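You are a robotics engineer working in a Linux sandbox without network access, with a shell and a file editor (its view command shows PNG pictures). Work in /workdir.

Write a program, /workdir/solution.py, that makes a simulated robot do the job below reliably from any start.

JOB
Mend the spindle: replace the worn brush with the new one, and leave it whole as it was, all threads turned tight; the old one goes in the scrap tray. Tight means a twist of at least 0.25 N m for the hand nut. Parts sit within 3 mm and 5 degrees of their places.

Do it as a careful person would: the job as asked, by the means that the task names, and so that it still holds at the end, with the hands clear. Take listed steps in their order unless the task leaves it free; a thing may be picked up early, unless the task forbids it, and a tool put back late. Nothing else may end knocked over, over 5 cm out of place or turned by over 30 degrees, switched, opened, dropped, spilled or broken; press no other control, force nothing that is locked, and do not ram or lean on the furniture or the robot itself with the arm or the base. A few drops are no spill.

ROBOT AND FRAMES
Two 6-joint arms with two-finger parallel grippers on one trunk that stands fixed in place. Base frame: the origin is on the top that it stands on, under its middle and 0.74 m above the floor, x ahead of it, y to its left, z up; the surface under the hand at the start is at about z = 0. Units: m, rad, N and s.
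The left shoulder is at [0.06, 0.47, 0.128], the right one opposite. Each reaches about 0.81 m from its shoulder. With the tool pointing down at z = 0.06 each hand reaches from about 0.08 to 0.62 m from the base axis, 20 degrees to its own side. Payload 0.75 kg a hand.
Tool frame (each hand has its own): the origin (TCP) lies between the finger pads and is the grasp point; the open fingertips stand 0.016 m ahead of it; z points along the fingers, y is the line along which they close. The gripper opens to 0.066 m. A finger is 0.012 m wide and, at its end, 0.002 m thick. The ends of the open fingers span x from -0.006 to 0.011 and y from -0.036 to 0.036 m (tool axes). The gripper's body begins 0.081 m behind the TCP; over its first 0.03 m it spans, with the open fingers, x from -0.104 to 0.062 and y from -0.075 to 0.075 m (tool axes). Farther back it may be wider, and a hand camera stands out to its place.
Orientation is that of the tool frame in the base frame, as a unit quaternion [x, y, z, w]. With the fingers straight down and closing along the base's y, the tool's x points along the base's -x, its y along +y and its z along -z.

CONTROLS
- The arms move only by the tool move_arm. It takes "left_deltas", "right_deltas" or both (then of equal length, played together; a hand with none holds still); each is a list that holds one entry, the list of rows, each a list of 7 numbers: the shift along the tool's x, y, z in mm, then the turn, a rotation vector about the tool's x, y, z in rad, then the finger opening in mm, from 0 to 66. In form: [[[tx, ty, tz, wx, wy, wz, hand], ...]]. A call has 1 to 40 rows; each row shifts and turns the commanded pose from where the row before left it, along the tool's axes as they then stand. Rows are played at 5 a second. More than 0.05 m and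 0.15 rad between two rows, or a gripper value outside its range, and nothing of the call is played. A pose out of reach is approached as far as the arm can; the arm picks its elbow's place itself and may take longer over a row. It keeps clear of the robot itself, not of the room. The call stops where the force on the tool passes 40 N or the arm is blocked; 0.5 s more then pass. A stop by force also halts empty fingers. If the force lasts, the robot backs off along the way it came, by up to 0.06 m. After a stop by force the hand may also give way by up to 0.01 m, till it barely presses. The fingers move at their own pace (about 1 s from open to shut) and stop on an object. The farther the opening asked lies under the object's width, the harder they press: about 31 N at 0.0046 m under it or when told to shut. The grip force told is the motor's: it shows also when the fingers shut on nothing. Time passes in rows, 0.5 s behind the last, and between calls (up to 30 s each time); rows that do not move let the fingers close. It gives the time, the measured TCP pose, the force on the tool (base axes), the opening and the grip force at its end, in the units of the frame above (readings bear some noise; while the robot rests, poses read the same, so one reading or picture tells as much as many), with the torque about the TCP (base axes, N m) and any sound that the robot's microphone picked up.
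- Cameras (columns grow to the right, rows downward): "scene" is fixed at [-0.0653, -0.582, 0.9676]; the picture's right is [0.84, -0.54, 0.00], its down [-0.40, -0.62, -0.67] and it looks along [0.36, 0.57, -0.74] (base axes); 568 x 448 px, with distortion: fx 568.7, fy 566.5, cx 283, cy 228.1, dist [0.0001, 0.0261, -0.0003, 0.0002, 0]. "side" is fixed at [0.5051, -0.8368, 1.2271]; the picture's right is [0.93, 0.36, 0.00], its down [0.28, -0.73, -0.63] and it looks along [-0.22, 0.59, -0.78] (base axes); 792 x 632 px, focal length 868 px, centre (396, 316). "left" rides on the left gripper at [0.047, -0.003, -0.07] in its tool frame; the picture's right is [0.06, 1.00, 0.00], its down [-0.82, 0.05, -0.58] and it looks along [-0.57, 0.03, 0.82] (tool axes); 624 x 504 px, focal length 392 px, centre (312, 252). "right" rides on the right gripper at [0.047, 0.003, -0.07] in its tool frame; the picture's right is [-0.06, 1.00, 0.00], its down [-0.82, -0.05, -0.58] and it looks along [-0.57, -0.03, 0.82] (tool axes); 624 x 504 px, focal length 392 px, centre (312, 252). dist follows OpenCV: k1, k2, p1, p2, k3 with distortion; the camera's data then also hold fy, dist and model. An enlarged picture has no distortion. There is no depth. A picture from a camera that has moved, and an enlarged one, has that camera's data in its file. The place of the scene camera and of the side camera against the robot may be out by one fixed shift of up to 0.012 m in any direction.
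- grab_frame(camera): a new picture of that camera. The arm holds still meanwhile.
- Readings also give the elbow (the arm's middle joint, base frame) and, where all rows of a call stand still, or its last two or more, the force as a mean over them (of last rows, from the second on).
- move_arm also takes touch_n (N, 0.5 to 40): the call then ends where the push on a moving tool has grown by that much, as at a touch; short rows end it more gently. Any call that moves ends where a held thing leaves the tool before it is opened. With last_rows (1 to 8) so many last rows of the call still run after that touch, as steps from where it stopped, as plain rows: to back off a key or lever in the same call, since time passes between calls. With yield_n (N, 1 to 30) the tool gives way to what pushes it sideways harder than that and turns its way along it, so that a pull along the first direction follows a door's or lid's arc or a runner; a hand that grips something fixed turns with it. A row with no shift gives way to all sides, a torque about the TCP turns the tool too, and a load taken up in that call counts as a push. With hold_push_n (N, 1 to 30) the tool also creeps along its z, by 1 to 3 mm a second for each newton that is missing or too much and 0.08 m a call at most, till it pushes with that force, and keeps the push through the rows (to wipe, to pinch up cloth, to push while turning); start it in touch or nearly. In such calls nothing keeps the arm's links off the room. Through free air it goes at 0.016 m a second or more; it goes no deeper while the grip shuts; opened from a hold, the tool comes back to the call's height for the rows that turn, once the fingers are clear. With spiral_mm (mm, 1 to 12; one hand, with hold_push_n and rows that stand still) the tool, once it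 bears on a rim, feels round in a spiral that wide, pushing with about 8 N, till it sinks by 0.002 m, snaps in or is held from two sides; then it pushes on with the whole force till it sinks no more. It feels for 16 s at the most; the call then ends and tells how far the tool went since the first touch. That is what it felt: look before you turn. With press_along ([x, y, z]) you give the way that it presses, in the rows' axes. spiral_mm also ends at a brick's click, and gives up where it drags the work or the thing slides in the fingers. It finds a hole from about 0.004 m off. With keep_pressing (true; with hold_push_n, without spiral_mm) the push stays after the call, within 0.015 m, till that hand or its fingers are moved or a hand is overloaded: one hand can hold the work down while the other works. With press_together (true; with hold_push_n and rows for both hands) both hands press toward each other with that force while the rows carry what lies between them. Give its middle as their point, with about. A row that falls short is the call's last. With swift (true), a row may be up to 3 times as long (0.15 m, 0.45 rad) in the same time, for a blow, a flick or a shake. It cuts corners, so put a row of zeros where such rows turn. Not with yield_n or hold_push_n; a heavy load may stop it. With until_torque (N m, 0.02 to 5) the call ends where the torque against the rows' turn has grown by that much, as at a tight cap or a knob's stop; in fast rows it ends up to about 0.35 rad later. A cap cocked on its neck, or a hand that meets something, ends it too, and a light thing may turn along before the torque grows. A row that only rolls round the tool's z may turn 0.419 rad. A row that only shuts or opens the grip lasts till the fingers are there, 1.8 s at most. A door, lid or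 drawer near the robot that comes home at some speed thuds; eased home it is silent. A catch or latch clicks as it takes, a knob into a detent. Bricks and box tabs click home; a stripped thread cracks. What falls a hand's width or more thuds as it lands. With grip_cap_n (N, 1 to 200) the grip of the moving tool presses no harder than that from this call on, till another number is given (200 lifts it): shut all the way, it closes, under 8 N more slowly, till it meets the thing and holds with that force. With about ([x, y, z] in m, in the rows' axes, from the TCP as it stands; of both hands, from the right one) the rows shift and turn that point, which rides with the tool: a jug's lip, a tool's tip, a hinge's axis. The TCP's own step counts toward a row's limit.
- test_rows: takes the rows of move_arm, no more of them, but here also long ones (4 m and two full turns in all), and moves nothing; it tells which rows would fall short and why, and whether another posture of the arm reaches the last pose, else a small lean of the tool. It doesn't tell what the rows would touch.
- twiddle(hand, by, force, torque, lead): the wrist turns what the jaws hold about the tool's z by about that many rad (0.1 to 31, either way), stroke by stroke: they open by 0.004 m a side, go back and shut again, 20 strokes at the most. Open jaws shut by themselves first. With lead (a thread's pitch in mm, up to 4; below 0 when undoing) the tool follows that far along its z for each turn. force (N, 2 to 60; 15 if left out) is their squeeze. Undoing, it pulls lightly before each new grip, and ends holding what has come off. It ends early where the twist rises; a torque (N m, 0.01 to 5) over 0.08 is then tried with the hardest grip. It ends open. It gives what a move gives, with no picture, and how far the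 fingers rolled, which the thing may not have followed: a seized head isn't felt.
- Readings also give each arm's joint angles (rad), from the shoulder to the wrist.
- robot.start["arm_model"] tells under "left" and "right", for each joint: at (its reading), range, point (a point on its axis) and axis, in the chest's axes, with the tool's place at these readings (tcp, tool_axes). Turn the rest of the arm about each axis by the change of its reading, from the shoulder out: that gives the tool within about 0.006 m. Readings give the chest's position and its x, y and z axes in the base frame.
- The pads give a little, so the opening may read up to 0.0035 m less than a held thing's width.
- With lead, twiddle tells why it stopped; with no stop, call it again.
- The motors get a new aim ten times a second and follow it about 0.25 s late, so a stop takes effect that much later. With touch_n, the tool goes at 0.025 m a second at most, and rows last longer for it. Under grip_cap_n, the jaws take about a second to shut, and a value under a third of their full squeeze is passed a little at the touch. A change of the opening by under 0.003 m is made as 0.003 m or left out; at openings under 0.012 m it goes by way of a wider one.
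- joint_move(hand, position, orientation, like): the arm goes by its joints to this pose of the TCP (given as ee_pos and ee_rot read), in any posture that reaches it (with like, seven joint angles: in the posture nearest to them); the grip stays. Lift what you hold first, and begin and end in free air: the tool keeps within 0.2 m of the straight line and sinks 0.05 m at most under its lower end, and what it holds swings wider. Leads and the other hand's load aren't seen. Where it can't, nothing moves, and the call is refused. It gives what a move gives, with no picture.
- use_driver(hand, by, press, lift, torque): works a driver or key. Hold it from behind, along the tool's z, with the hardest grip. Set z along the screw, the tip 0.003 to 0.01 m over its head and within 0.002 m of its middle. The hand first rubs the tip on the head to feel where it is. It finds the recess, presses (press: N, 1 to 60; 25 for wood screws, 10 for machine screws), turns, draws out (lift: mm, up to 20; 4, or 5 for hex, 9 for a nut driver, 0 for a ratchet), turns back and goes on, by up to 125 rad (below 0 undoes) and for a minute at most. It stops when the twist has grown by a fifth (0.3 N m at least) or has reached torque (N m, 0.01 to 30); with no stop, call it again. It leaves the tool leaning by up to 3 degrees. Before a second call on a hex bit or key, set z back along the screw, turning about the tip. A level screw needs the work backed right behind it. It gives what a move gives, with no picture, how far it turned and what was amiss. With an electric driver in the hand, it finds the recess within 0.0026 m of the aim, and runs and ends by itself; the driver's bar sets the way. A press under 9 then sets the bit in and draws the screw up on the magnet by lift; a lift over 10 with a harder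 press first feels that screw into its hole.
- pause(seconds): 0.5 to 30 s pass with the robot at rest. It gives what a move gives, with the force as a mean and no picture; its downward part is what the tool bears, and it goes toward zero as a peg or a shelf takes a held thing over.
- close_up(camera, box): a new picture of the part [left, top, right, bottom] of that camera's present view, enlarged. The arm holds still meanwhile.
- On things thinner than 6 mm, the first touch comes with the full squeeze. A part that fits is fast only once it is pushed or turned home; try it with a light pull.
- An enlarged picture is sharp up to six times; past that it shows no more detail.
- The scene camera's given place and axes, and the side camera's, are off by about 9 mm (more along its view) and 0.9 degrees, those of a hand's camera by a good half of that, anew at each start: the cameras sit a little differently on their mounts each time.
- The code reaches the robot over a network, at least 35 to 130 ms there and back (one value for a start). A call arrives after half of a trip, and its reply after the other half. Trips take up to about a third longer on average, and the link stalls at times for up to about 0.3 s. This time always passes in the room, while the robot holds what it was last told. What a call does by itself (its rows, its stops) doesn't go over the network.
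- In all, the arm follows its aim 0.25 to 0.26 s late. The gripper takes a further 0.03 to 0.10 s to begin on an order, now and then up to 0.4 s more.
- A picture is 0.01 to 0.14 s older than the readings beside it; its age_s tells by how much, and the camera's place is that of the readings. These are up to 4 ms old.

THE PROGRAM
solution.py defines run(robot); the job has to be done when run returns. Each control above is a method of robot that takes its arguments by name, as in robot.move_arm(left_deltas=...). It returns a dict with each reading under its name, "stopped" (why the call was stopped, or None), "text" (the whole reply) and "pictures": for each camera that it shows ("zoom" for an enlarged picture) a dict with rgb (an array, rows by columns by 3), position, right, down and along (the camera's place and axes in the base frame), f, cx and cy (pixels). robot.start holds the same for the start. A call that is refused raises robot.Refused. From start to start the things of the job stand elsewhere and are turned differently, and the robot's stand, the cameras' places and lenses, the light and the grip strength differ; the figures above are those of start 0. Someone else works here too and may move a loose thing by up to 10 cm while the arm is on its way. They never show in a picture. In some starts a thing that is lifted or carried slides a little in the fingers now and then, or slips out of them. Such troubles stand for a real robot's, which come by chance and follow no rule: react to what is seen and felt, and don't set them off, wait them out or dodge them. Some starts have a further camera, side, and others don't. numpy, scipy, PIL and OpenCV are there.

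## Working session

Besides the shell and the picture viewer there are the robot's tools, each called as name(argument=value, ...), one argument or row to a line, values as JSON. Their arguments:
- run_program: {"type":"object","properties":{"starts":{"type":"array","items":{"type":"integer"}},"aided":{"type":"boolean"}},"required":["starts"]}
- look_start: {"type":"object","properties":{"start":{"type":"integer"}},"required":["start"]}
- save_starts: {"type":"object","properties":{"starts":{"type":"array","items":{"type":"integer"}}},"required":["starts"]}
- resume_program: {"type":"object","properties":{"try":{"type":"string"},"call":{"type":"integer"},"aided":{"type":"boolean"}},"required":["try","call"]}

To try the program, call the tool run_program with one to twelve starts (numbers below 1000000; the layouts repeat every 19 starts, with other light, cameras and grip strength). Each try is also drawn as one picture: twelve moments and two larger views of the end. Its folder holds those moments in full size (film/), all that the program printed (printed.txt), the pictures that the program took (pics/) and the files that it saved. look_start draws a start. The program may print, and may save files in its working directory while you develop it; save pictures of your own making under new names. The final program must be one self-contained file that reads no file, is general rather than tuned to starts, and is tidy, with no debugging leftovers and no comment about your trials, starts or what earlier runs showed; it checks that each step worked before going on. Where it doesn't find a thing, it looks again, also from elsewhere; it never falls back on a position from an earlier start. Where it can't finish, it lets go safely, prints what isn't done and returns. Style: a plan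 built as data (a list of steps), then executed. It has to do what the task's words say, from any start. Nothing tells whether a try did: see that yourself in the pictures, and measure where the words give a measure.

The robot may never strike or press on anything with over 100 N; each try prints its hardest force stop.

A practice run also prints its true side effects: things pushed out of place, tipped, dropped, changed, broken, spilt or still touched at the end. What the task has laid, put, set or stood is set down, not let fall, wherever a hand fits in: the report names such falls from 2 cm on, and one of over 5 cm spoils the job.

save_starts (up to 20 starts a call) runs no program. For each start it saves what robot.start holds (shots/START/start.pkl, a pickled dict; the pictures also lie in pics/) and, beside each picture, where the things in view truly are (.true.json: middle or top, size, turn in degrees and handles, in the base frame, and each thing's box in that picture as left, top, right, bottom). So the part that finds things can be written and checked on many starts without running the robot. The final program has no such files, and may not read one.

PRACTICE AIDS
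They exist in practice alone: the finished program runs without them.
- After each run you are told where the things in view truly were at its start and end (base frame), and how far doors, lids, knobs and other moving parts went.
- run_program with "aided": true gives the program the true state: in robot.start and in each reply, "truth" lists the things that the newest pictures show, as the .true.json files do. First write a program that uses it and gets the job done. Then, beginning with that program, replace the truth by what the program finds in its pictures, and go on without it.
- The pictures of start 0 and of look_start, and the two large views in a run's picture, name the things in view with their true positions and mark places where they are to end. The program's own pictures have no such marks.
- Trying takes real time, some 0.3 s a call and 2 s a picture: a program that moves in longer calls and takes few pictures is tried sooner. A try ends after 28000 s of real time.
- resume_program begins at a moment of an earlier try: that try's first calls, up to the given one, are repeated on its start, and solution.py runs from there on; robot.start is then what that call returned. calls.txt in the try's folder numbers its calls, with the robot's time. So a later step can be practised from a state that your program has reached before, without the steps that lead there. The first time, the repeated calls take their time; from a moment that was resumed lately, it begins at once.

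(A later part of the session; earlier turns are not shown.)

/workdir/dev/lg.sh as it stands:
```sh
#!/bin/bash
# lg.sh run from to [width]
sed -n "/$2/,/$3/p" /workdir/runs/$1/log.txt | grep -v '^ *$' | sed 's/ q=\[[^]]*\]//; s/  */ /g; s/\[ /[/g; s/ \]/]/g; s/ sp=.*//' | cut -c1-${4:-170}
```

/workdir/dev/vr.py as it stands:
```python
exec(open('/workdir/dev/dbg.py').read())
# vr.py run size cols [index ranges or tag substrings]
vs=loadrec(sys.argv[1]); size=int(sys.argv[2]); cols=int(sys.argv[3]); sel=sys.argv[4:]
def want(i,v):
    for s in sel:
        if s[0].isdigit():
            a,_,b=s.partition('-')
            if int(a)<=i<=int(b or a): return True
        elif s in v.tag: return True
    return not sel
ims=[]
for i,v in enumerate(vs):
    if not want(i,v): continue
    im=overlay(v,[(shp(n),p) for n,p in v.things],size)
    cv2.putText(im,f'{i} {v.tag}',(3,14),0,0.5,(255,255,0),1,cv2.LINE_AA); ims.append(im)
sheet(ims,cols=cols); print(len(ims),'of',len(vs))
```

run_program(
  starts=[0,1,3,5,7,9,10,18],
  aided=true,
)

```text
start 0: the program ran to its end; ended at 1240 s after 418 calls; force stops 0; side effects: bf flange is still touched; picture: runs/040_start0/film.png
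truly, at the start (base frame, m): new brush middle [0.178, -0.146, 0.016], turned 81.0 degrees; felt disc middle [0.28, 0.2, 0.1], turned -90.0 degrees; cotton mop middle [0.28, 0.2, 0.131], turned -90.0 degrees; clamp flange middle [0.28, 0.2, 0.155], turned -90.0 degrees; hand nut middle [0.28, 0.2, 0.174], turned -90.0 degrees; worn brush middle [0.28, 0.2, 0.056], turned -90.0 degrees; scrap tray top [0.44, -0.175, 0.004], turned -90.0 degrees; leaflet middle [0.546, 0.352, 0.133], turned -78.0 degrees
truly, at the end (base frame, m): new brush middle [0.178, -0.146, 0.016], turned 81.0 degrees; felt disc middle [0.28, 0.2, 0.101], turned -90.0 degrees; cotton mop middle [0.28, 0.2, 0.132], turned -90.0 degrees; clamp flange middle [0.183, 0.484, 0.029], turned -46.0 degrees; hand nut middle [0.295, 0.413, 0.011], turned 99.0 degrees; worn brush middle [0.28, 0.2, 0.056], turned -90.0 degrees; scrap tray top [0.44, -0.175, 0.004], turned -90.0 degrees
DROP hand nut -> ([240, 506, 11], 180, 184)
Trying to take off the hand nut: staged. @84
DROP clamp flange -> ([183, 484, 29], 74, 124)
Trying to take off the clamp flange: staged. @167
Trying to take off the clamp flange: the clamp flange was not found. @204
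Trying to take off the clamp flange: the clamp flange was not found. @240
Trying to take off the clamp flange: the clamp flange was not found. @276
Trying to take off the clamp flange: the clamp flange was not found. @312
Trying to take off the clamp flange: the clamp flange was not found. @348
Trying to take off the clamp flange: the clamp flange was not found. @384
Trying to take off the clamp flange: the clamp flange was not found. @418
Not done: take off the clamp flange; take off the cotton mop; take off the felt disc; take off the spacer. @418

start 1: the program ran to its end; ended at 946 s after 364 calls; force stops 1, the hardest at 41 N; side effects: none; picture: runs/040_start1/film.png
truly, at the start (base frame, m): new brush middle [0.124, -0.074, 0.016], turned 75.0 degrees; felt disc middle [0.23, 0.15, 0.1], turned -90.0 degrees; cotton mop middle [0.23, 0.15, 0.131], turned -90.0 degrees; clamp flange middle [0.23, 0.15, 0.155], turned -90.0 degrees; hand nut middle [0.23, 0.15, 0.174], turned -90.0 degrees; worn brush middle [0.23, 0.15, 0.056], turned -90.0 degrees; scrap tray top [0.39, -0.225, 0.004], turned -90.0 degrees; leaflet middle [0.491, 0.306, 0.133], turned -71.0 degrees; scrap tray middle [0.39, -0.225, 0.013], turned -90.0 degrees
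truly, at the end (base frame, m): 
DROP hand nut -> ([164, 541, 11], 0, 126)
Trying to take off the hand nut: staged. @91
DROP clamp flange -> ([197, 490, 9], 0, 138)
Trying to take off the clamp flange: staged. @145
DROP felt disc -> ([214, 503, 16], 0, 157)
Trying to take off the felt disc: staged. @214
DROP spacer -> ([172, 508, 21], 95, 118)
Trying to take off the spacer: staged. @264
Trying to take off the spacer: the spacer slipped out of the fingers. @280
Trying to take off the spacer: the fingers did not close on the spacer. @297
Trying to take off the spacer: the fingers did not close on the spacer. @313
The spindle is mended. @364

start 3: the program ran to its end; ended at 824 s after 338 calls; force stops 0; side effects: bf flange is still touched; picture: runs/040_start3/film.png
truly, at the start (base frame, m): new brush middle [0.285, -0.194, 0.016], turned 135.0 degrees; felt disc middle [0.28, 0.15, 0.1], turned -90.0 degrees; cotton mop middle [0.28, 0.15, 0.131], turned -90.0 degrees; clamp flange middle [0.28, 0.15, 0.155], turned -90.0 degrees; hand nut middle [0.28, 0.15, 0.174], turned -90.0 degrees; worn brush middle [0.28, 0.15, 0.056], turned -90.0 degrees; scrap tray top [0.316, -0.014, 0.004], turned -75.0 degrees; scrap tray middle [0.316, -0.014, 0.013], turned -75.0 degrees; leaflet middle [0.592, 0.16, 0.133], turned -96.0 degrees
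truly, at the end (base frame, m): new brush middle [0.285, -0.194, 0.016], turned 135.0 degrees; felt disc middle [0.28, 0.15, 0.101], turned -90.0 degrees; cotton mop middle [0.28, 0.15, 0.132], turned -90.0 degrees; clamp flange middle [0.168, 0.546, 0.029], turned -2.0 degrees; hand nut middle [0.291, 0.363, 0.011], turned 86.0 degrees; worn brush middle [0.28, 0.15, 0.056], turned -90.0 degrees; scrap tray top [0.316, -0.014, 0.004], turned -75.0 degrees
DROP hand nut -> ([189, 514, 11], 0, 136)
Trying to take off the hand nut: staged. @91
DROP clamp flange -> ([167, 546, 29], 71, 131)
Trying to take off the clamp flange: staged. @141
Trying to take off the clamp flange: the clamp flange was not found. @170
Trying to take off the clamp flange: the clamp flange was not found. @198
Trying to take off the clamp flange: the clamp flange was not found. @226
Trying to take off the clamp flange: the clamp flange was not found. @254
Trying to take off the clamp flange: the clamp flange was not found. @282
Trying to take off the clamp flange: the clamp flange was not found. @310
Trying to take off the clamp flange: the clamp flange was not found. @338
Not done: take off the clamp flange; take off the cotton mop; take off the felt disc; take off the spacer. @338

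start 5: the program ran to its end; ended at 932 s after 385 calls; force stops 1, the hardest at 40 N; side effects: none; picture: runs/040_start5/film.png
truly, at the start (base frame, m): new brush middle [0.212, 0.074, 0.016], turned -5.0 degrees; felt disc middle [0.28, 0.2, 0.1], turned -90.0 degrees; cotton mop middle [0.28, 0.2, 0.131], turned -90.0 degrees; clamp flange middle [0.28, 0.2, 0.155], turned -90.0 degrees; hand nut middle [0.28, 0.2, 0.174], turned -90.0 degrees; worn brush middle [0.28, 0.2, 0.056], turned -90.0 degrees; scrap tray top [0.254, -0.217, 0.004], turned -52.0 degrees; leaflet middle [0.586, 0.333, 0.133], turned -108.0 degrees; scrap tray middle [0.254, -0.217, 0.013], turned -52.0 degrees
truly, at the end (base frame, m): new brush middle [0.212, 0.074, 0.016], turned -5.0 degrees; spacer middle [0.39, 0.722, 0.007], turned 39.0 degrees; felt disc middle [0.413, 0.561, 0.016], turned -50.0 degrees; cotton mop middle [0.263, 0.616, 0.016], turned -1.0 degrees; clamp flange middle [0.309, 0.511, 0.009], turned 11.0 degrees; hand nut middle [0.343, 0.395, 0.011], turned 130.0 degrees; worn brush middle [0.28, 0.2, 0.056], turned -90.0 degrees; scrap tray top [0.254, -0.217, 0.004], turned -52.0 degrees; leaflet middle [0.586, 0.333, 0.133], turned -108.0 degrees; scrap tray middle [0.254, -0.217, 0.013], turned -52.0 degrees
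DROP hand nut -> ([191, 508, 11], 180, 136)
Trying to take off the hand nut: staged. @91
DROP clamp flange -> ([189, 477, 28], 54, 129)
Trying to take off the clamp flange: staged. @173
Trying to take off the clamp flange: the clamp flange was not found. @204
Trying to take off the clamp flange: the clamp flange was not found. @234
Trying to take off the clamp flange: the clamp flange was not found. @264
Trying to take off the felt disc: the left hand was stopped: stopped in row 8 (left hand): the force on the tool passed its limit at 40 N (the reading @328
DROP spacer -> ([277, 413, 7], 180, 224)
Trying to take off the spacer: staged. @364
The spindle is mended. @385

start 7: the program ran to its end; ended at 2423 s after 384 calls; force stops 0; side effects: none; picture: runs/040_start7/film.png
truly, at the start (base frame, m): new brush middle [0.319, -0.258, 0.016], turned -3.0 degrees; felt disc middle [0.28, 0.1, 0.1], turned -90.0 degrees; cotton mop middle [0.28, 0.1, 0.131], turned -90.0 degrees; clamp flange middle [0.28, 0.1, 0.155], turned -90.0 degrees; hand nut middle [0.28, 0.1, 0.174], turned -90.0 degrees; worn brush middle [0.28, 0.1, 0.056], turned -90.0 degrees; scrap tray top [0.234, -0.073, 0.004], turned -137.0 degrees; scrap tray middle [0.234, -0.073, 0.013], turned -137.0 degrees; leaflet middle [0.544, -0.014, 0.133], turned -103.0 degrees
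truly, at the end (base frame, m): new brush middle [0.319, -0.258, 0.016], turned -3.0 degrees; felt disc middle [0.28, 0.1, 0.101], turned -90.0 degrees; cotton mop middle [0.28, 0.1, 0.132], turned -90.0 degrees; clamp flange middle [0.28, 0.1, 0.156], turned -90.0 degrees; hand nut middle [0.187, 0.474, 0.011], turned 128.0 degrees; worn brush middle [0.28, 0.1, 0.056], turned -90.0 degrees; scrap tray top [0.234, -0.073, 0.004], turned -137.0 degrees
DROP hand nut -> ([187, 474, 11], 0, 127)
Trying to take off the hand nut: staged. @92
Trying to take off the hand nut: the hand nut is not where it lay. @153
Trying to take off the hand nut: the hand nut is not where it lay. @164
Trying to take off the hand nut: the hand nut is not where it lay. @182
Trying to take off the hand nut: the hand nut is not where it lay. @224
Trying to take off the hand nut: the hand nut was not found. @278
Trying to take off the hand nut: the hand nut was not found. @337
Trying to take off the hand nut: the hand nut was not found. @384
Not done: take off the hand nut; take off the clamp flange; take off the cotton mop; take off the felt disc; take off the spacer. @384

start 9: the program ran to its end; ended at 663 s after 308 calls; force stops 1, the hardest at 43 N; side effects: none; picture: runs/040_start9/film.png
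truly, at the start (base frame, m): new brush middle [0.235, -0.048, 0.016], turned -58.0 degrees; felt disc middle [0.28, 0.15, 0.1], turned -90.0 degrees; cotton mop middle [0.28, 0.15, 0.131], turned -90.0 degrees; clamp flange middle [0.28, 0.15, 0.155], turned -90.0 degrees; hand nut middle [0.28, 0.15, 0.174], turned -90.0 degrees; worn brush middle [0.28, 0.15, 0.056], turned -90.0 degrees; scrap tray top [0.315, -0.267, 0.004], turned 39.0 degrees; leaflet middle [0.505, 0.173, 0.133], turned -108.0 degrees; scrap tray middle [0.315, -0.267, 0.013], turned 39.0 degrees
truly, at the end (base frame, m): new brush middle [0.235, -0.048, 0.016], turned -58.0 degrees; spacer middle [0.388, 0.677, 0.007], turned -82.0 degrees; felt disc middle [0.396, 0.518, 0.016], turned -14.0 degrees; cotton mop middle [0.266, 0.576, 0.016], turned -6.0 degrees; clamp flange middle [0.294, 0.461, 0.009], turned 154.0 degrees; hand nut middle [0.274, 0.361, 0.011], turned -140.0 degrees; worn brush middle [0.28, 0.15, 0.056], turned -90.0 degrees; scrap tray top [0.315, -0.267, 0.004], turned 39.0 degrees; scrap tray middle [0.315, -0.267, 0.013], turned 39.0 degrees
DROP hand nut -> ([127, 617, 19], 90, 162)
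Trying to take off the hand nut: staged. @87
DROP clamp flange -> None
Trying to take off the clamp flange: staged. @156
Trying to take off the felt disc: the left hand was stopped: stopped in row 8 (left hand): the force on the tool passed its limit at 43 N (the reading @234
DROP spacer -> None
Trying to take off the spacer: staged. @274
The spindle is mended. @308

start 10: the program ran to its end; ended at 626 s after 267 calls; force stops 5, the hardest at 47 N; side effects: bf felt is still touched; picture: runs/040_start10/film.png
truly, at the start (base frame, m): new brush middle [0.215, -0.02, 0.016], turned -83.0 degrees; felt disc middle [0.18, 0.15, 0.1], turned -90.0 degrees; cotton mop middle [0.18, 0.15, 0.131], turned -90.0 degrees; clamp flange middle [0.18, 0.15, 0.155], turned -90.0 degrees; hand nut middle [0.18, 0.15, 0.174], turned -90.0 degrees; worn brush middle [0.18, 0.15, 0.056], turned -90.0 degrees; scrap tray top [0.143, -0.256, 0.004], turned -18.0 degrees; leaflet middle [0.509, 0.25, 0.133], turned -86.0 degrees; scrap tray middle [0.143, -0.256, 0.013], turned -18.0 degrees
truly, at the end (base frame, m): new brush middle [0.215, -0.02, 0.016], turned -83.0 degrees; spacer middle [0.18, 0.15, 0.078], turned -90.0 degrees; felt disc middle [0.108, 0.824, 0.04], turned 57.0 degrees; cotton mop middle [0.23, 0.636, 0.016], turned 22.0 degrees; clamp flange middle [0.29, 0.535, 0.009], turned -97.0 degrees; hand nut middle [0.26, 0.347, 0.011], turned -98.0 degrees; worn brush middle [0.18, 0.15, 0.056], turned -90.0 degrees; scrap tray top [0.143, -0.256, 0.004], turned -18.0 degrees; scrap tray middle [0.143, -0.256, 0.013], turned -18.0 degrees
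DROP hand nut -> ([190, 552, 11], 0, 154)
Trying to take off the hand nut: staged. @92
DROP clamp flange -> ([198, 503, 9], 0, 142)
Trying to take off the clamp flange: staged. @143
Trying to take off the felt disc: the left hand was stopped: stopped in row 7 (left hand): the force on the tool passed its limit at 41 N (the reading @210
Trying to take off the felt disc: the left hand was stopped: stopped in row 2 (left hand): the force on the tool passed its limit at 40 N (the reading @213
Trying to take off the felt disc: the felt disc did not come to rest on the table. @217
Trying to take off the felt disc: the felt disc did not come to rest on the table. @221
Trying to take off the felt disc: the felt disc did not come to rest on the table. @225
Trying to take off the felt disc: the left hand was stopped: stopped in row 2 (left hand): the force on the tool passed its limit at 47 N (the reading @228
Trying to take off the felt disc: the felt disc did not come to rest on the table. @232
Trying to take off the felt disc: the felt disc did not come to rest on the table. @236
Trying to let go safely: the felt disc did not come to rest on the table. @240
Trying to let go safely: the felt disc did not come to rest on the table. @244
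Trying to let go safely: the felt disc did not come to rest on the table. @248
Trying to let go safely: the left hand was stopped: stopped in row 2 (left hand): the force on the tool passed its limit at 45 N (the readings are fro @251
Trying to let go safely: the felt disc did not come to rest on the table. @255
Trying to let go safely: the felt disc did not come to rest on the table. @259
Trying to let go safely: the felt disc did not come to rest on the table. @264
Trying to let go safely: the left hand was stopped: stopped in row 2 (left hand): the force on the tool passed its limit at 40 N (the readings are fro @267
Not done: take off the felt disc; take off the spacer. @267

start 18: the program ran to its end; ended at 1008 s after 394 calls; force stops 0; side effects: bf flange is still touched; picture: runs/040_start18/film.png
truly, at the start (base frame, m): new brush middle [0.21, -0.09, 0.016], turned 79.0 degrees; felt disc middle [0.28, 0.15, 0.1], turned -90.0 degrees; cotton mop middle [0.28, 0.15, 0.131], turned -90.0 degrees; clamp flange middle [0.28, 0.15, 0.155], turned -90.0 degrees; hand nut middle [0.28, 0.15, 0.174], turned -90.0 degrees; worn brush middle [0.28, 0.15, 0.056], turned -90.0 degrees; scrap tray top [0.44, -0.225, 0.004], turned -90.0 degrees; leaflet middle [0.505, 0.18, 0.133], turned -76.0 degrees; scrap tray middle [0.44, -0.225, 0.013], turned -90.0 degrees
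truly, at the end (base frame, m): new brush middle [0.21, -0.09, 0.016], turned 79.0 degrees; felt disc middle [0.28, 0.15, 0.101], turned -90.0 degrees; cotton mop middle [0.28, 0.15, 0.132], turned -90.0 degrees; clamp flange middle [0.189, 0.49, 0.029], turned -33.0 degrees; hand nut middle [0.297, 0.488, 0.011], turned 116.0 degrees; worn brush middle [0.28, 0.15, 0.056], turned -90.0 degrees; scrap tray top [0.44, -0.225, 0.004], turned -90.0 degrees
DROP hand nut -> ([347, 410, 11], 180, 293)
Trying to take off the hand nut: staged. @96
DROP clamp flange -> ([188, 490, 29], 62, 130)
Trying to take off the clamp flange: staged. @163
Trying to take off the clamp flange: the clamp flange was not found. @200
Trying to take off the clamp flange: the clamp flange was not found. @230
Trying to take off the clamp flange: the clamp flange was not found. @266
Trying to take off the clamp flange: the clamp flange was not found. @300
Trying to take off the clamp flange: the clamp flange was not found. @332
Trying to take off the clamp flange: the clamp flange was not found. @362
Trying to take off the clamp flange: the clamp flange was not found. @394
Not done: take off the clamp flange; take off the cotton mop; take off the felt disc; take off the spacer. @394
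```

```bash
cd /workdir && dev/lg.sh 040_start7 "DROP" "call 182" 170 | grep -v fit_nut | head -90
```

```text
DROP hand nut -> ([187, 474, 11], 0, 127)
!! Trying to take off the hand nut: staged. (call 92)
 L rise t=222 p=[258.4 494.2 242.8] F=[-1. -0. -2.] Tz=-0.02 o=65.8 miss [-0.2 0.1 0.8] 0.6
 L travel t=224 p=[257.2 494.7 329.2] F=[-2. -0. -3.] Tz=0.00 o=65.8 miss [-1.1 -0.2 -0.8] 0.1
 L travel t=239 p=[224.6 586.8 330.3] F=[-2. -2. -3.] Tz=0.02 o=65.8 miss [2.4 -0.2 0.3] 0.4
 L travel t=253 p=[69.6 760.1 298.8] F=[0. -3. -2.] Tz=0.01 o=65.8 miss [-0.2 -0.8 -1.2] 0.2
 #14 identify like=0.07 up=1.00 share=0.00 n=0 p=[73.2 860.8 0.] d=[0. 0. 0.] lean=[0. 0.]
 L travel t=266 p=[258.7 484.2 299.3] F=[-3. -0. -3.] Tz=-0.01 o=65.8 miss [-0.8 0.8 -0.7] 0.2
 #15 identify like=0.34 up=1.00 share=0.00 n=0 p=[190.2 478.8 0.] d=[0. 0. 0.] lean=[0. 0.]
 L travel t=277 p=[500.4 573.8 300.7] F=[-2. -1. -0.] Tz=-0.02 o=65.8 miss [2.3 1.1 0.7] 0.6
 #16 identify like=0.01 up=1.00 share=0.00 n=0 p=[676.6 614.4 0.] d=[0. 0. 0.] lean=[0. 0.]
 L travel t=283 p=[234.2 563.2 300.9] F=[-2. -1. -3.] Tz=0.02 o=65.8 miss [-2.2 -1.1 0.9] 0.5
 #17 identify like=0.08 up=1.00 share=0.00 n=0 p=[151.9 519.3 0.] d=[0. 0. 0.] lean=[0. 0.]
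 L travel t=296 p=[192.9 619.2 299.1] F=[-1. -2. -2.] Tz=0.02 o=65.8 miss [0.4 -0.8 -0.9] 0.2
 #18 identify like=0.05 up=1.00 share=0.00 n=0 p=[132.6 552.4 0.] d=[0. 0. 0.] lean=[0. 0.]
 L travel t=308 p=[246. 397.9 330.1] F=[0. 0. -2.] Tz=0.00 o=65.8 miss [0. 1.1 0.1] 0.4
 L travel t=324 p=[246.2 396.3 300.1] F=[-1. 1. 2.] Tz=-0.02 o=65.8 miss [0.4 -0.3 0.1] 0.1
 #19 identify like=0.09 up=1.00 share=0.00 n=0 p=[154.8 432.7 0.] d=[0. 0. 0.] lean=[0. 0.]
 L travel t=336 p=[509.8 502.7 301.5] F=[-5. -0. -4.] Tz=-0.08 o=65.8 miss [1.3 -2.7 1.5] 0.5
 #20 identify like=0.01 up=1.00 share=0.00 n=0 p=[717.2 521.8 0.] d=[0. 0. 0.] lean=[0. 0.]
 L travel t=340 p=[260.2 495.2 328.7] F=[3. 0. 2.] Tz=0.00 o=65.8 miss [1.9 0.2 -1.3] 0.3
 L travel t=357 p=[491.4 346.2 301.9] F=[-6. 1. -4.] Tz=0.04 o=65.8 miss [-1.3 -0.5 1.9] 0.4
 #21 identify like=-0.01 up=1.00 share=0.00 n=0 p=[604. 314.9 0.] d=[0. 0. 0.] lean=[0. 0.]
 L travel t=365 p=[247.2 774.6 299.2] F=[-2. -3. -3.] Tz=0.04 o=65.8 miss [-0.3 0.4 -0.8] 0.4
 #22 identify like=0.03 up=1.00 share=0.00 n=0 p=[300. 859.3 0.] d=[0. 0. 0.] lean=[0. 0.]
 L travel t=375 p=[147. 650.7 328.7] F=[1. 2. 2.] Tz=0.04 o=65.8 miss [0.7 0.2 -1.3] 0.2
 L travel t=391 p=[187.9 319.7 331.6] F=[-1. 1. -3.] Tz=0.03 o=65.8 miss [-0.1 3.1 1.6] 0.4
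 L travel t=409 p=[257.8 492.9 330.6] F=[-1. -0. -0.] Tz=0.03 o=65.8 miss [-0.5 -2.1 0.6] 0.3
 L travel t=423 p=[316.1 780.4 300.] F=[-2. -4. -3.] Tz=-0.01 o=65.8 miss [3.2 -0.8 -0.] 0.1
 #23 identify like=0.05 up=1.00 share=0.00 n=0 p=[376.1 858.8 0.] d=[0. 0. 0.] lean=[0. 0.]
 L travel t=446 p=[28.6 666.7 329.4] F=[0. -2. -3.] Tz=0.02 o=65.8 miss [-0.8 -1.1 -0.6] 0.2
 L travel t=457 p=[4.7 662.9 299.8] F=[-0. -0. 2.] Tz=0.02 o=65.8 miss [0.3 0.6 -0.2] 0.5
 #24 identify like=0.12 up=1.00 share=0.00 n=0 p=[31.5 568.4 0.] d=[0. 0. 0.] lean=[0. 0.]
 R travel t=468 p=[86.9 -272.8 329.5] F=[0. -0. -2.] Tz=0.01 o=66.0 miss [0.6 -1.2 -0.5] 0.4
 R travel t=486 p=[337.5 -260.3 299.4] F=[-3. -2. -3.] Tz=-0.04 o=66.0 miss [-2.7 2.4 -0.6] 0.3
 #25 identify like=0.13 up=1.00 share=0.00 n=0 p=[420.6 -203.2 0.] d=[0. 0. 0.] lean=[0. 0.]
 R travel t=518 p=[179. -309.6 330.9] F=[-1. -2. -3.] Tz=0.05 o=66.0 miss [0.9 -1.1 0.9] 0.4
 R travel t=536 p=[123.8 -24.7 298.9] F=[-1. -5. -3.] Tz=-0.02 o=66.0 miss [-0.6 -0.2 -1.1] 0.2
 #26 identify like=0.00 up=1.00 share=0.00 n=0 p=[158. 207.3 0.] d=[0. 0. 0.] lean=[0. 0.]
 R travel t=540 p=[257.2 -64.3 299.8] F=[-2. -6. -5.] Tz=0.03 o=66.0 miss [0.3 1. -0.2] 0.4
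 #27 identify like=0.59 up=-0.15 share=0.86 n=32 p=[327. 116.7 -56.1] d=[7.2 53. -56.1] lean=[53.2 -19.48]
 R travel t=573 p=[-12.6 -280.5 330.6] F=[1. -2. -3.] Tz=0.02 o=66.0 miss [-0.6 2.6 0.6] 0.4
 R travel t=587 p=[37.9 -93.4 299.] F=[0. -4. -3.] Tz=0.03 o=66.0 miss [-1.3 -1.7 -1.] 0.3
 #28 identify like=0.08 up=1.00 share=0.00 n=0 p=[33.8 8.2 0.] d=[0. 0. 0.] lean=[0. 0.]
 R travel t=617 p=[-5. -35.6 300.1] F=[1. -6. -4.] Tz=0.05 o=66.0 miss [0. 0. 0.1] 0.2
 #29 identify like=0.12 up=1.00 share=0.00 n=0 p=[-19.8 63.3 0.] d=[0. 0. 0.] lean=[0. 0.]
 R travel t=642 p=[85.8 -270.5 328.9] F=[-0. -3. -3.] Tz=-0.01 o=66.0 miss [-0.5 1. -1.1] 0.2
 R travel t=656 p=[14.1 -275.8 298.8] F=[-1. 3. 2.] Tz=-0.01 o=66.0 miss [1.3 -0.4 -1.2] 0.7
 #30 identify like=0.58 up=-0.20 share=0.78 n=54 p=[70.8 -371.4 85.5] d=[33.9 3.4 85.5] lean=[-0.01 56.09]
 R travel t=679 p=[71.9 -345.7 165.2] F=[-1. 0. 2.] Tz=-0.01 o=66.0 miss [-0.3 -0.4 1.2] 0.1
 #31 see_loose share=0.36 n=44 p=[64.5 -385.7 113.7] d=[-6.3 -14.3 28.3] lean=[-0.08 56.54]
 #32 identify like=-0.04 up=1.00 share=0.00 n=0 p=[70.8 -359.4 63.9] d=[0. 0. 0.] lean=[0. 0.]
!! Trying to take off the hand nut: the hand nut is not where it lay. (call 153)
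 R rise t=700 p=[71.6 -346.2 241.2] F=[-0. 1. -2.] Tz=-0.03 o=66.0 miss [-0.8 -0.6 -0.8] 0.2
 L travel t=708 p=[65.2 271.1 329.1] F=[-0. -2. 0.] Tz=0.04 o=65.8 miss [2.6 0.8 -0.9] 0.6
 L travel t=725 p=[379.1 153.5 298.4] F=[-5. 4. -4.] Tz=0.00 o=65.8 miss [-1.7 -1.2 -1.6] 0.4
 #33 identify like=0.06 up=1.00 share=0.00 n=0 p=[464.9 72. 0.] d=[0. 0. 0.] lean=[0. 0.]
 L travel t=735 p=[158.7 296.1 328.9] F=[-1. 2. -3.] Tz=0.01 o=65.8 miss [0.7 0.1 -1.1] 0.1
 L travel t=750 p=[146.7 290.7 300.4] F=[2. 0. 2.] Tz=-0.02 o=65.8 miss [0.2 0.7 0.4] 0.1
 #34 identify like=0.54 up=0.99 share=0.71 n=48 p=[128.5 390.3 142.9] d=[24.9 11.1 142.9] lean=[8.63 -3.26]
 L travel t=761 p=[137.6 379.3 242.8] F=[0. 0. 2.] Tz=0.01 o=65.8 miss [-0.9 -1. -0.3] 0.5
 #38 see_loose share=0.38 n=64 p=[123.4 416. 135.3] d=[-5.8 25. -7.8] lean=[3.09 5.34]
 #39 identify like=-0.02 up=1.00 share=0.00 n=0 p=[129.2 391. 143.1] d=[0. 0. 0.] lean=[0. 0.]
!! Trying to take off the hand nut: the hand nut is not where it lay. (call 164)
 L travel t=783 p=[191.4 319.6 330.4] F=[-2. 2. -2.] Tz=-0.01 o=65.8 miss [-0.2 -0.1 0.4] 0.2
 L travel t=798 p=[248. 401.3 328.8] F=[-3. 1. -3.] Tz=0.01 o=65.8 miss [0.4 0.1 -1.2] 0.2
 L travel t=812 p=[258.9 475.7 299.6] F=[-3. -0. -3.] Tz=-0.01 o=65.8 miss [-0.9 -1.8 -0.4] 0.3
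 #40 identify like=0.40 up=1.00 share=0.00 n=0 p=[190.2 474.9 0.] d=[0. 0. 0.] lean=[0. 0.]
 L travel t=820 p=[506.6 513.2 302.3] F=[-5. -1. -2.] Tz=-0.04 o=65.8 miss [-1.3 0.2 2.3] 0.6
 #41 identify like=0.02 up=1.00 share=0.00 n=0 p=[712.6 532.6 0.] d=[0. 0. 0.] lean=[0. 0.]
 L travel t=828 p=[105.2 275.3 328.6] F=[-0. 3. -3.] Tz=0.01 o=65.8 miss [1.8 0.3 -1.4] 0.2
 L travel t=842 p=[130.7 284. 299.6] F=[-0. -0. 2.] Tz=-0.02 o=65.8 miss [0.1 0.9 -0.4] 0.3
 #42 identify like=0.15 up=1.00 share=0.00 n=0 p=[95.5 376. 0.] d=[0. 0. 0.] lean=[0. 0.]
 L travel t=853 p=[-6.1 25.2 301.3] F=[1. 5. -4.] Tz=0.01 o=65.8 miss [1.3 -0.1 1.3] 0.4
 #43 identify like=0.54 up=-0.24 share=0.78 n=118 p=[-62.7 -112. 106.2] d=[-34.9 -2.2 106.2] lean=[-41.11 37.51]
 L travel t=880 p=[30.3 272.1 328.5] F=[-1. -3. 2.] Tz=0.05 o=65.8 miss [-0.3 -0.3 -1.5] 0.2
 R travel t=890 p=[-41. -131.7 186.] F=[1. 4. 1.] Tz=0.08 o=66.0 miss [-0.2 0.2 1.7] 0.3
 #44 see_loose share=0.08 n=14 p=[-81.5 -105.9 130.] d=[-18.8 6. 23.8] lean=[-43.02 34.16]
 #45 identify like=-0.01 up=1.00 share=0.00 n=0 p=[-71.5 -103.9 84.3] d=[0. 0. 0.] lean=[0. 0.]
!! Trying to take off the hand nut: the hand nut is not where it lay. (call 182)
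```

```bash
cd /workdir && dev/lg.sh 040_start10 "== 4" "call 228" 200 | grep -v grasp | head -60
```

```text
== 4 take off the felt disc (call 199)
 L travel@S t=459 p=[-10.7 19.2 232.1] F=[-1. 3. -2.] Tz=-0.02 o=65.9 miss [-3.2 0.3 0.1] 0.7
 #36 see_spindle share=0.76 n=364 p=[185. 148.5 0.3] d=[0.5 -0.9 0.3] lean=[-0.09 0.3]
 #37 is_seated share=0.84 n=293 p=[184.8 148.9 85.2] d=[0. -0. -0.1] lean=[-0.18 0.34]
 L close_on grip@S t=468 p=[0.6 -1.8 119.6] F=[-1. 1. 2.] Tz=0.03 o=34.3 
 L draw_off*@S t=471 p=[-0.4 0.7 193.6] F=[1. -0. -4.] Tz=0.03 o=34.3 miss [-0.3 0.5 -2.5] 0.3
 #38 see_held share=0.73 n=175 p=[184.8 150. 191.5] d=[0.5 0.2 -2.1] lean=[0.17 -0.17]
 L travel* t=478 p=[244.9 527.6 164.] F=[3. 2. 1.] Tz=0.01 o=34.3 miss [-4.5 0.3 0.6] 0.5
 L s_lay* t=480 p=[203.2 511.6 31.8] F=[2. 1. 4.] Tz=-0.01 o=34.3 stopped in row 7 (left hand): the force on the tool passed its limit at 41 N (the readings are from after the stop); the commanded pos
!! Trying to take off the felt disc: the left hand was stopped: stopped in row 7 (left hand): the force on the tool passed its limit at 41 N (the readings are from after the stop); the commanded pose 
 L rise* t=483 p=[219.9 515. 205.] F=[-1. 1. -3.] Tz=0.01 o=34.3 miss [0.8 -1.3 -0.4] 0.4
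 L travel* t=487 p=[394.9 597.7 43.6] F=[0. 0. 1.] Tz=0.00 o=34.3 miss [-0.1 2.7 3.6] 0.1
 L lower_onto* t=488 p=[394.5 594.4 22.8] F=[-2. -1. -0.] Tz=-0.01 o=34.3 stopped in row 2 (left hand): the force on the tool passed its limit at 40 N (the readings are from after the stop); the comma
!! Trying to take off the felt disc: the left hand was stopped: stopped in row 2 (left hand): the force on the tool passed its limit at 40 N (the readings are from after the stop); the commanded pose 
 L rise* t=490 p=[392.8 596. 204.3] F=[0. -0. -4.] Tz=-0.01 o=34.3 miss [-2. 1.4 -1.1] 0.4
 L travel* t=492 p=[399.1 596.3 43.2] F=[1. 1. 2.] Tz=0.03 o=34.3 miss [3.9 1.3 3.2] 0.3
 L lower_onto* t=493 p=[395.6 595.1 22.1] F=[-6. -2. 21.] Tz=0.06 o=34.3 miss [0.2 0.1 7.1] 0.6
 L bear_down* t=496 p=[394.7 594.8 22.6] F=[-1. -0. 6.] Tz=0.00 o=34.3 
 stops so far: 2, the hardest at 41 N
!! Trying to take off the felt disc: the felt disc did not come to rest on the table. (call 217)
 L rise* t=498 p=[393.3 593.8 204.] F=[-1. 0. -4.] Tz=-0.06 o=34.3 miss [-1.5 -0.9 -1.4] 0.4
 L travel* t=501 p=[533.6 606.9 41.9] F=[1. 0. 2.] Tz=0.01 o=34.3 miss [3.4 1.9 1.9] 0.4
 L lower_onto* t=502 p=[530.4 605.5 21.8] F=[-2. -1. 16.] Tz=0.05 o=34.3 miss [0.3 0.4 6.8] 0.4
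 L bear_down* t=504 p=[529.8 605.3 22.1] F=[-2. -0. 6.] Tz=0.04 o=34.3 
 stops so far: 2, the hardest at 41 N
!! Trying to take off the felt disc: the felt disc did not come to rest on the table. (call 221)
 L rise* t=507 p=[529.6 604.3 203.1] F=[-9. -1. -5.] Tz=0.01 o=34.3 miss [-0.1 -1. -2.4] 0.3
 L travel* t=511 p=[347.3 718.7 39.4] F=[0. 0. 1.] Tz=-0.04 o=34.3 miss [2.3 -1.3 -0.6] 0.2
 L lower_onto* t=512 p=[345.6 719.4 22.] F=[-4. -7. 22.] Tz=0.09 o=34.3 miss [0.4 -0.8 7.] 0.5
 L bear_down* t=514 p=[344.4 718.8 22.7] F=[-1. -2. 6.] Tz=0.01 o=34.3 
 stops so far: 2, the hardest at 41 N
!! Trying to take off the felt disc: the felt disc did not come to rest on the table. (call 225)
 L rise* t=517 p=[343.4 723. 201.] F=[-1. -0. -4.] Tz=0.00 o=34.3 miss [-1.1 4.2 -4.5] 0.5
 L travel* t=522 p=[286.7 437. 43.4] F=[2. -0. 1.] Tz=0.00 o=34.3 miss [1.6 1.9 3.4] 0.2
 L lower_onto* t=523 p=[286.2 435.9 22.2] F=[-2. 1. 6.] Tz=0.06 o=34.3 stopped in row 2 (left hand): the force on the tool passed its limit at 47 N (the readings are from after the stop); the commande
!! Trying to take off the felt disc: the left hand was stopped: stopped in row 2 (left hand): the force on the tool passed its limit at 47 N (the readings are from after the stop); the commanded pose 
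```

```bash
cd /workdir && dev/lg.sh 040_start0 "DROP clamp" "call 204" 170 | grep identify; dev/lg.sh 040_start3 "DROP clamp" "call 170" 170 | grep identify;  dev/lg.sh 040_start18 "DROP clamp" "call 200" 170 | grep identify; cat dev/dbg.py; cat dev/t8.py; python3 dev/vr.py 040_start7 400 4 15 17 19 24 30 34 40 43
```

```text
 #37 identify like=0.48 up=1.00 share=0.00 n=0 p=[136.3 440.8 0.] d=[0. 0. 0.] lean=[0. 0.]
 #38 identify like=0.12 up=1.00 share=0.00 n=0 p=[145.8 -498.2 0.] d=[0. 0. 0.] lean=[0. 0.]
 #39 identify like=0.01 up=1.00 share=0.00 n=0 p=[125.4 -602.9 0.] d=[0. 0. 0.] lean=[0. 0.]
 #32 identify like=0.03 up=1.00 share=0.00 n=0 p=[717.7 914.9 0.] d=[0. 0. 0.] lean=[0. 0.]
 #33 identify like=0.13 up=1.00 share=0.00 n=0 p=[-88.8 -199.8 0.] d=[0. 0. 0.] lean=[0. 0.]
 #34 identify like=-0.04 up=1.00 share=0.00 n=0 p=[122.7 -648.7 0.] d=[0. 0. 0.] lean=[0. 0.]
import sys,glob,pickle,json
exec(''.join(open(f).read() for f in sorted(glob.glob('/workdir/src/[a-y]_*.py'))))
np.set_printoptions(precision=2, suppress=True, linewidth=200)
def overlay(view,things,size=450,crop=True):
    im=view.rgb.copy(); im=(255*(im/255.)**0.75).astype(np.uint8); im[view.free==0]//=2
    k=2; im=cv2.resize(im,None,fx=k,fy=k,interpolation=cv2.INTER_CUBIC); allp=[]
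    for i,(s,p) in enumerate(things):
        _,px,n,sg=model_edges(view,s,p,[t for j,t in enumerate(things) if j!=i]); allp.append(px)
        for u in px: cv2.circle(im,tuple(np.round((u*k-0.5)*16).astype(int)),20,[(0,255,0),(255,0,255),(0,255,255)][i%3],-1,cv2.LINE_AA,4)
    P=np.vstack(allp) if allp else np.zeros((0,2))
    if crop and len(P):
        c=(P.min(0)+P.max(0))/2*k; h=(np.ptp(P,axis=0).max()/2+25)*k
    else: c=view.size*k/2; h=view.size.max()*k/2
    im=cv2.getRectSubPix(im,(int(2*h),int(2*h)),tuple(map(float,c)))
    return cv2.resize(im,(size,size),interpolation=cv2.INTER_AREA)
def sheet(ims,out='/workdir/tmp/a.jpg',cols=4):
    ims=list(ims)
    while len(ims)%cols: ims.append(ims[0]*0)
    cv2.imwrite(out,np.vstack([np.hstack(ims[i:i+cols]) for i in range(0,len(ims),cols)])[...,::-1],[1,92])
def toolpose(d,side): return Pose(d[side+'_ee_pos'],Rotation.from_quat(d[side+'_ee_rot']).as_matrix())
FULL=['worn brush','spacer','felt disc','cotton mop','clamp flange','hand nut']
def loadrec(run,only=None):
    out=[]
    for i,r in enumerate(pickle.load(open(sorted(glob.glob(f'/workdir/runs/{run}*'))[0]+'/rec.pkl','rb'))):
        if only is not None and i!=only: continue
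        if isinstance(r['rgb'],bytes): r['rgb']=cv2.imdecode(np.frombuffer(r['rgb'],np.uint8),1); r['free']=cv2.imdecode(np.frombuffer(r['free'],np.uint8),0)
        v=View(dict(rgb=r['rgb'],f=r['f'],cx=r['centre'][0],cy=r['centre'][1],right=r['R'][:,0],down=r['R'][:,1],along=r['R'][:,2],position=r['p'])); v.free=r['free']
        v.tag=r['tag']; v.things=[(n,Pose(p,R)) for n,p,R in r['things']]; out.append(v)
    return out
def shp(n): return SHAPES[n] if isinstance(n,str) else stack_shape(n) if (not n or isinstance(n[0],str)) else [Solid(*s) for s in n]
exec(open('/workdir/dev/dbg.py').read())
import time,re
from multiprocessing import Pool
def name_of(sol):
    return {(51,RED):'felt disc',(51,CREAM):'cotton mop',(50,BLACK):WORN,(50,BRISTLE):NEW,(19,BRASS):'spacer',(28,STEEL):'clamp flange',(11,STEEL):NUT}[(int(sol[0][0]+.01),tuple(sol[0][3]))]
jobs=[]
for run in sys.argv[1:]:
  for d in sorted(glob.glob(f'/workdir/runs/{run}')):
    seen=[]; truth=''
    for l in open(d+'/log.txt'):
        m=re.search(r'(DROP|UPSET).*(\(\[.*\)|None)',l)
        if m: truth=m[2]
        m=re.search(r'#(\d+) identify like=(\S+) up=(\S+) share=(\S+) n=(\d+) p=\[([^]]*)\] d=\[([^]]*)\]',l)
        if m and truth:
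            place=(np.array(m[6].split(),float)-np.array(m[7].split(),float))/1000
            if all(np.linalg.norm(place-q)>0.012 for q in seen): seen.append(place); jobs.append((d.split('/')[-1],int(m[1]),place,truth))
def f(job):
    cv2.setNumThreads(1)
    d,i,place,truth=job; v=loadrec(d,i)[0]; name=name_of(v.things[0][0]); others=[(shp(n),p) for n,p in v.things[1:]]
    t=time.time(); fit=identify(v,SHAPES[name],[r.shifted(place) for r in rests(name)],0.04,others)
    tp=re.findall(r'-?\d+',truth); near=bool(tp) and np.linalg.norm(np.array(tp[:2],float)/1000-place[:2])<0.05
    if not fit: return f'{d} #{i} {name[:6]} {place*1000//1} {truth} MISSED' if near else None
    return f'{d} #{i} {name[:6]} {truth} -> {np.round(fit.pose(UP*height_of(name)/2)*1000)} {np.degrees(np.arccos(fit.pose.axis[2])):.0f} share {fit.share:.2f} n {fit.count} like {match(v,SHAPES[name],fit.pose,0,others,zooms=(1.0,))[1]:.2f} {time.time()-t:.0f}s'
def isnear(j):
    tp=re.findall(r'-?\d+',j[3]); return bool(tp) and np.linalg.norm(np.array(tp[:2],float)/1000-j[2][:2])<0.05
print(len(jobs),sum(map(isnear,jobs)),flush=True)
jobs=[j for j in jobs if isnear(j)]+[j for j in jobs if not isnear(j)][::5]
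with Pool(2) as p:
    for r in p.imap(f,jobs):
        if r: print(r,flush=True)
8 of 97
```

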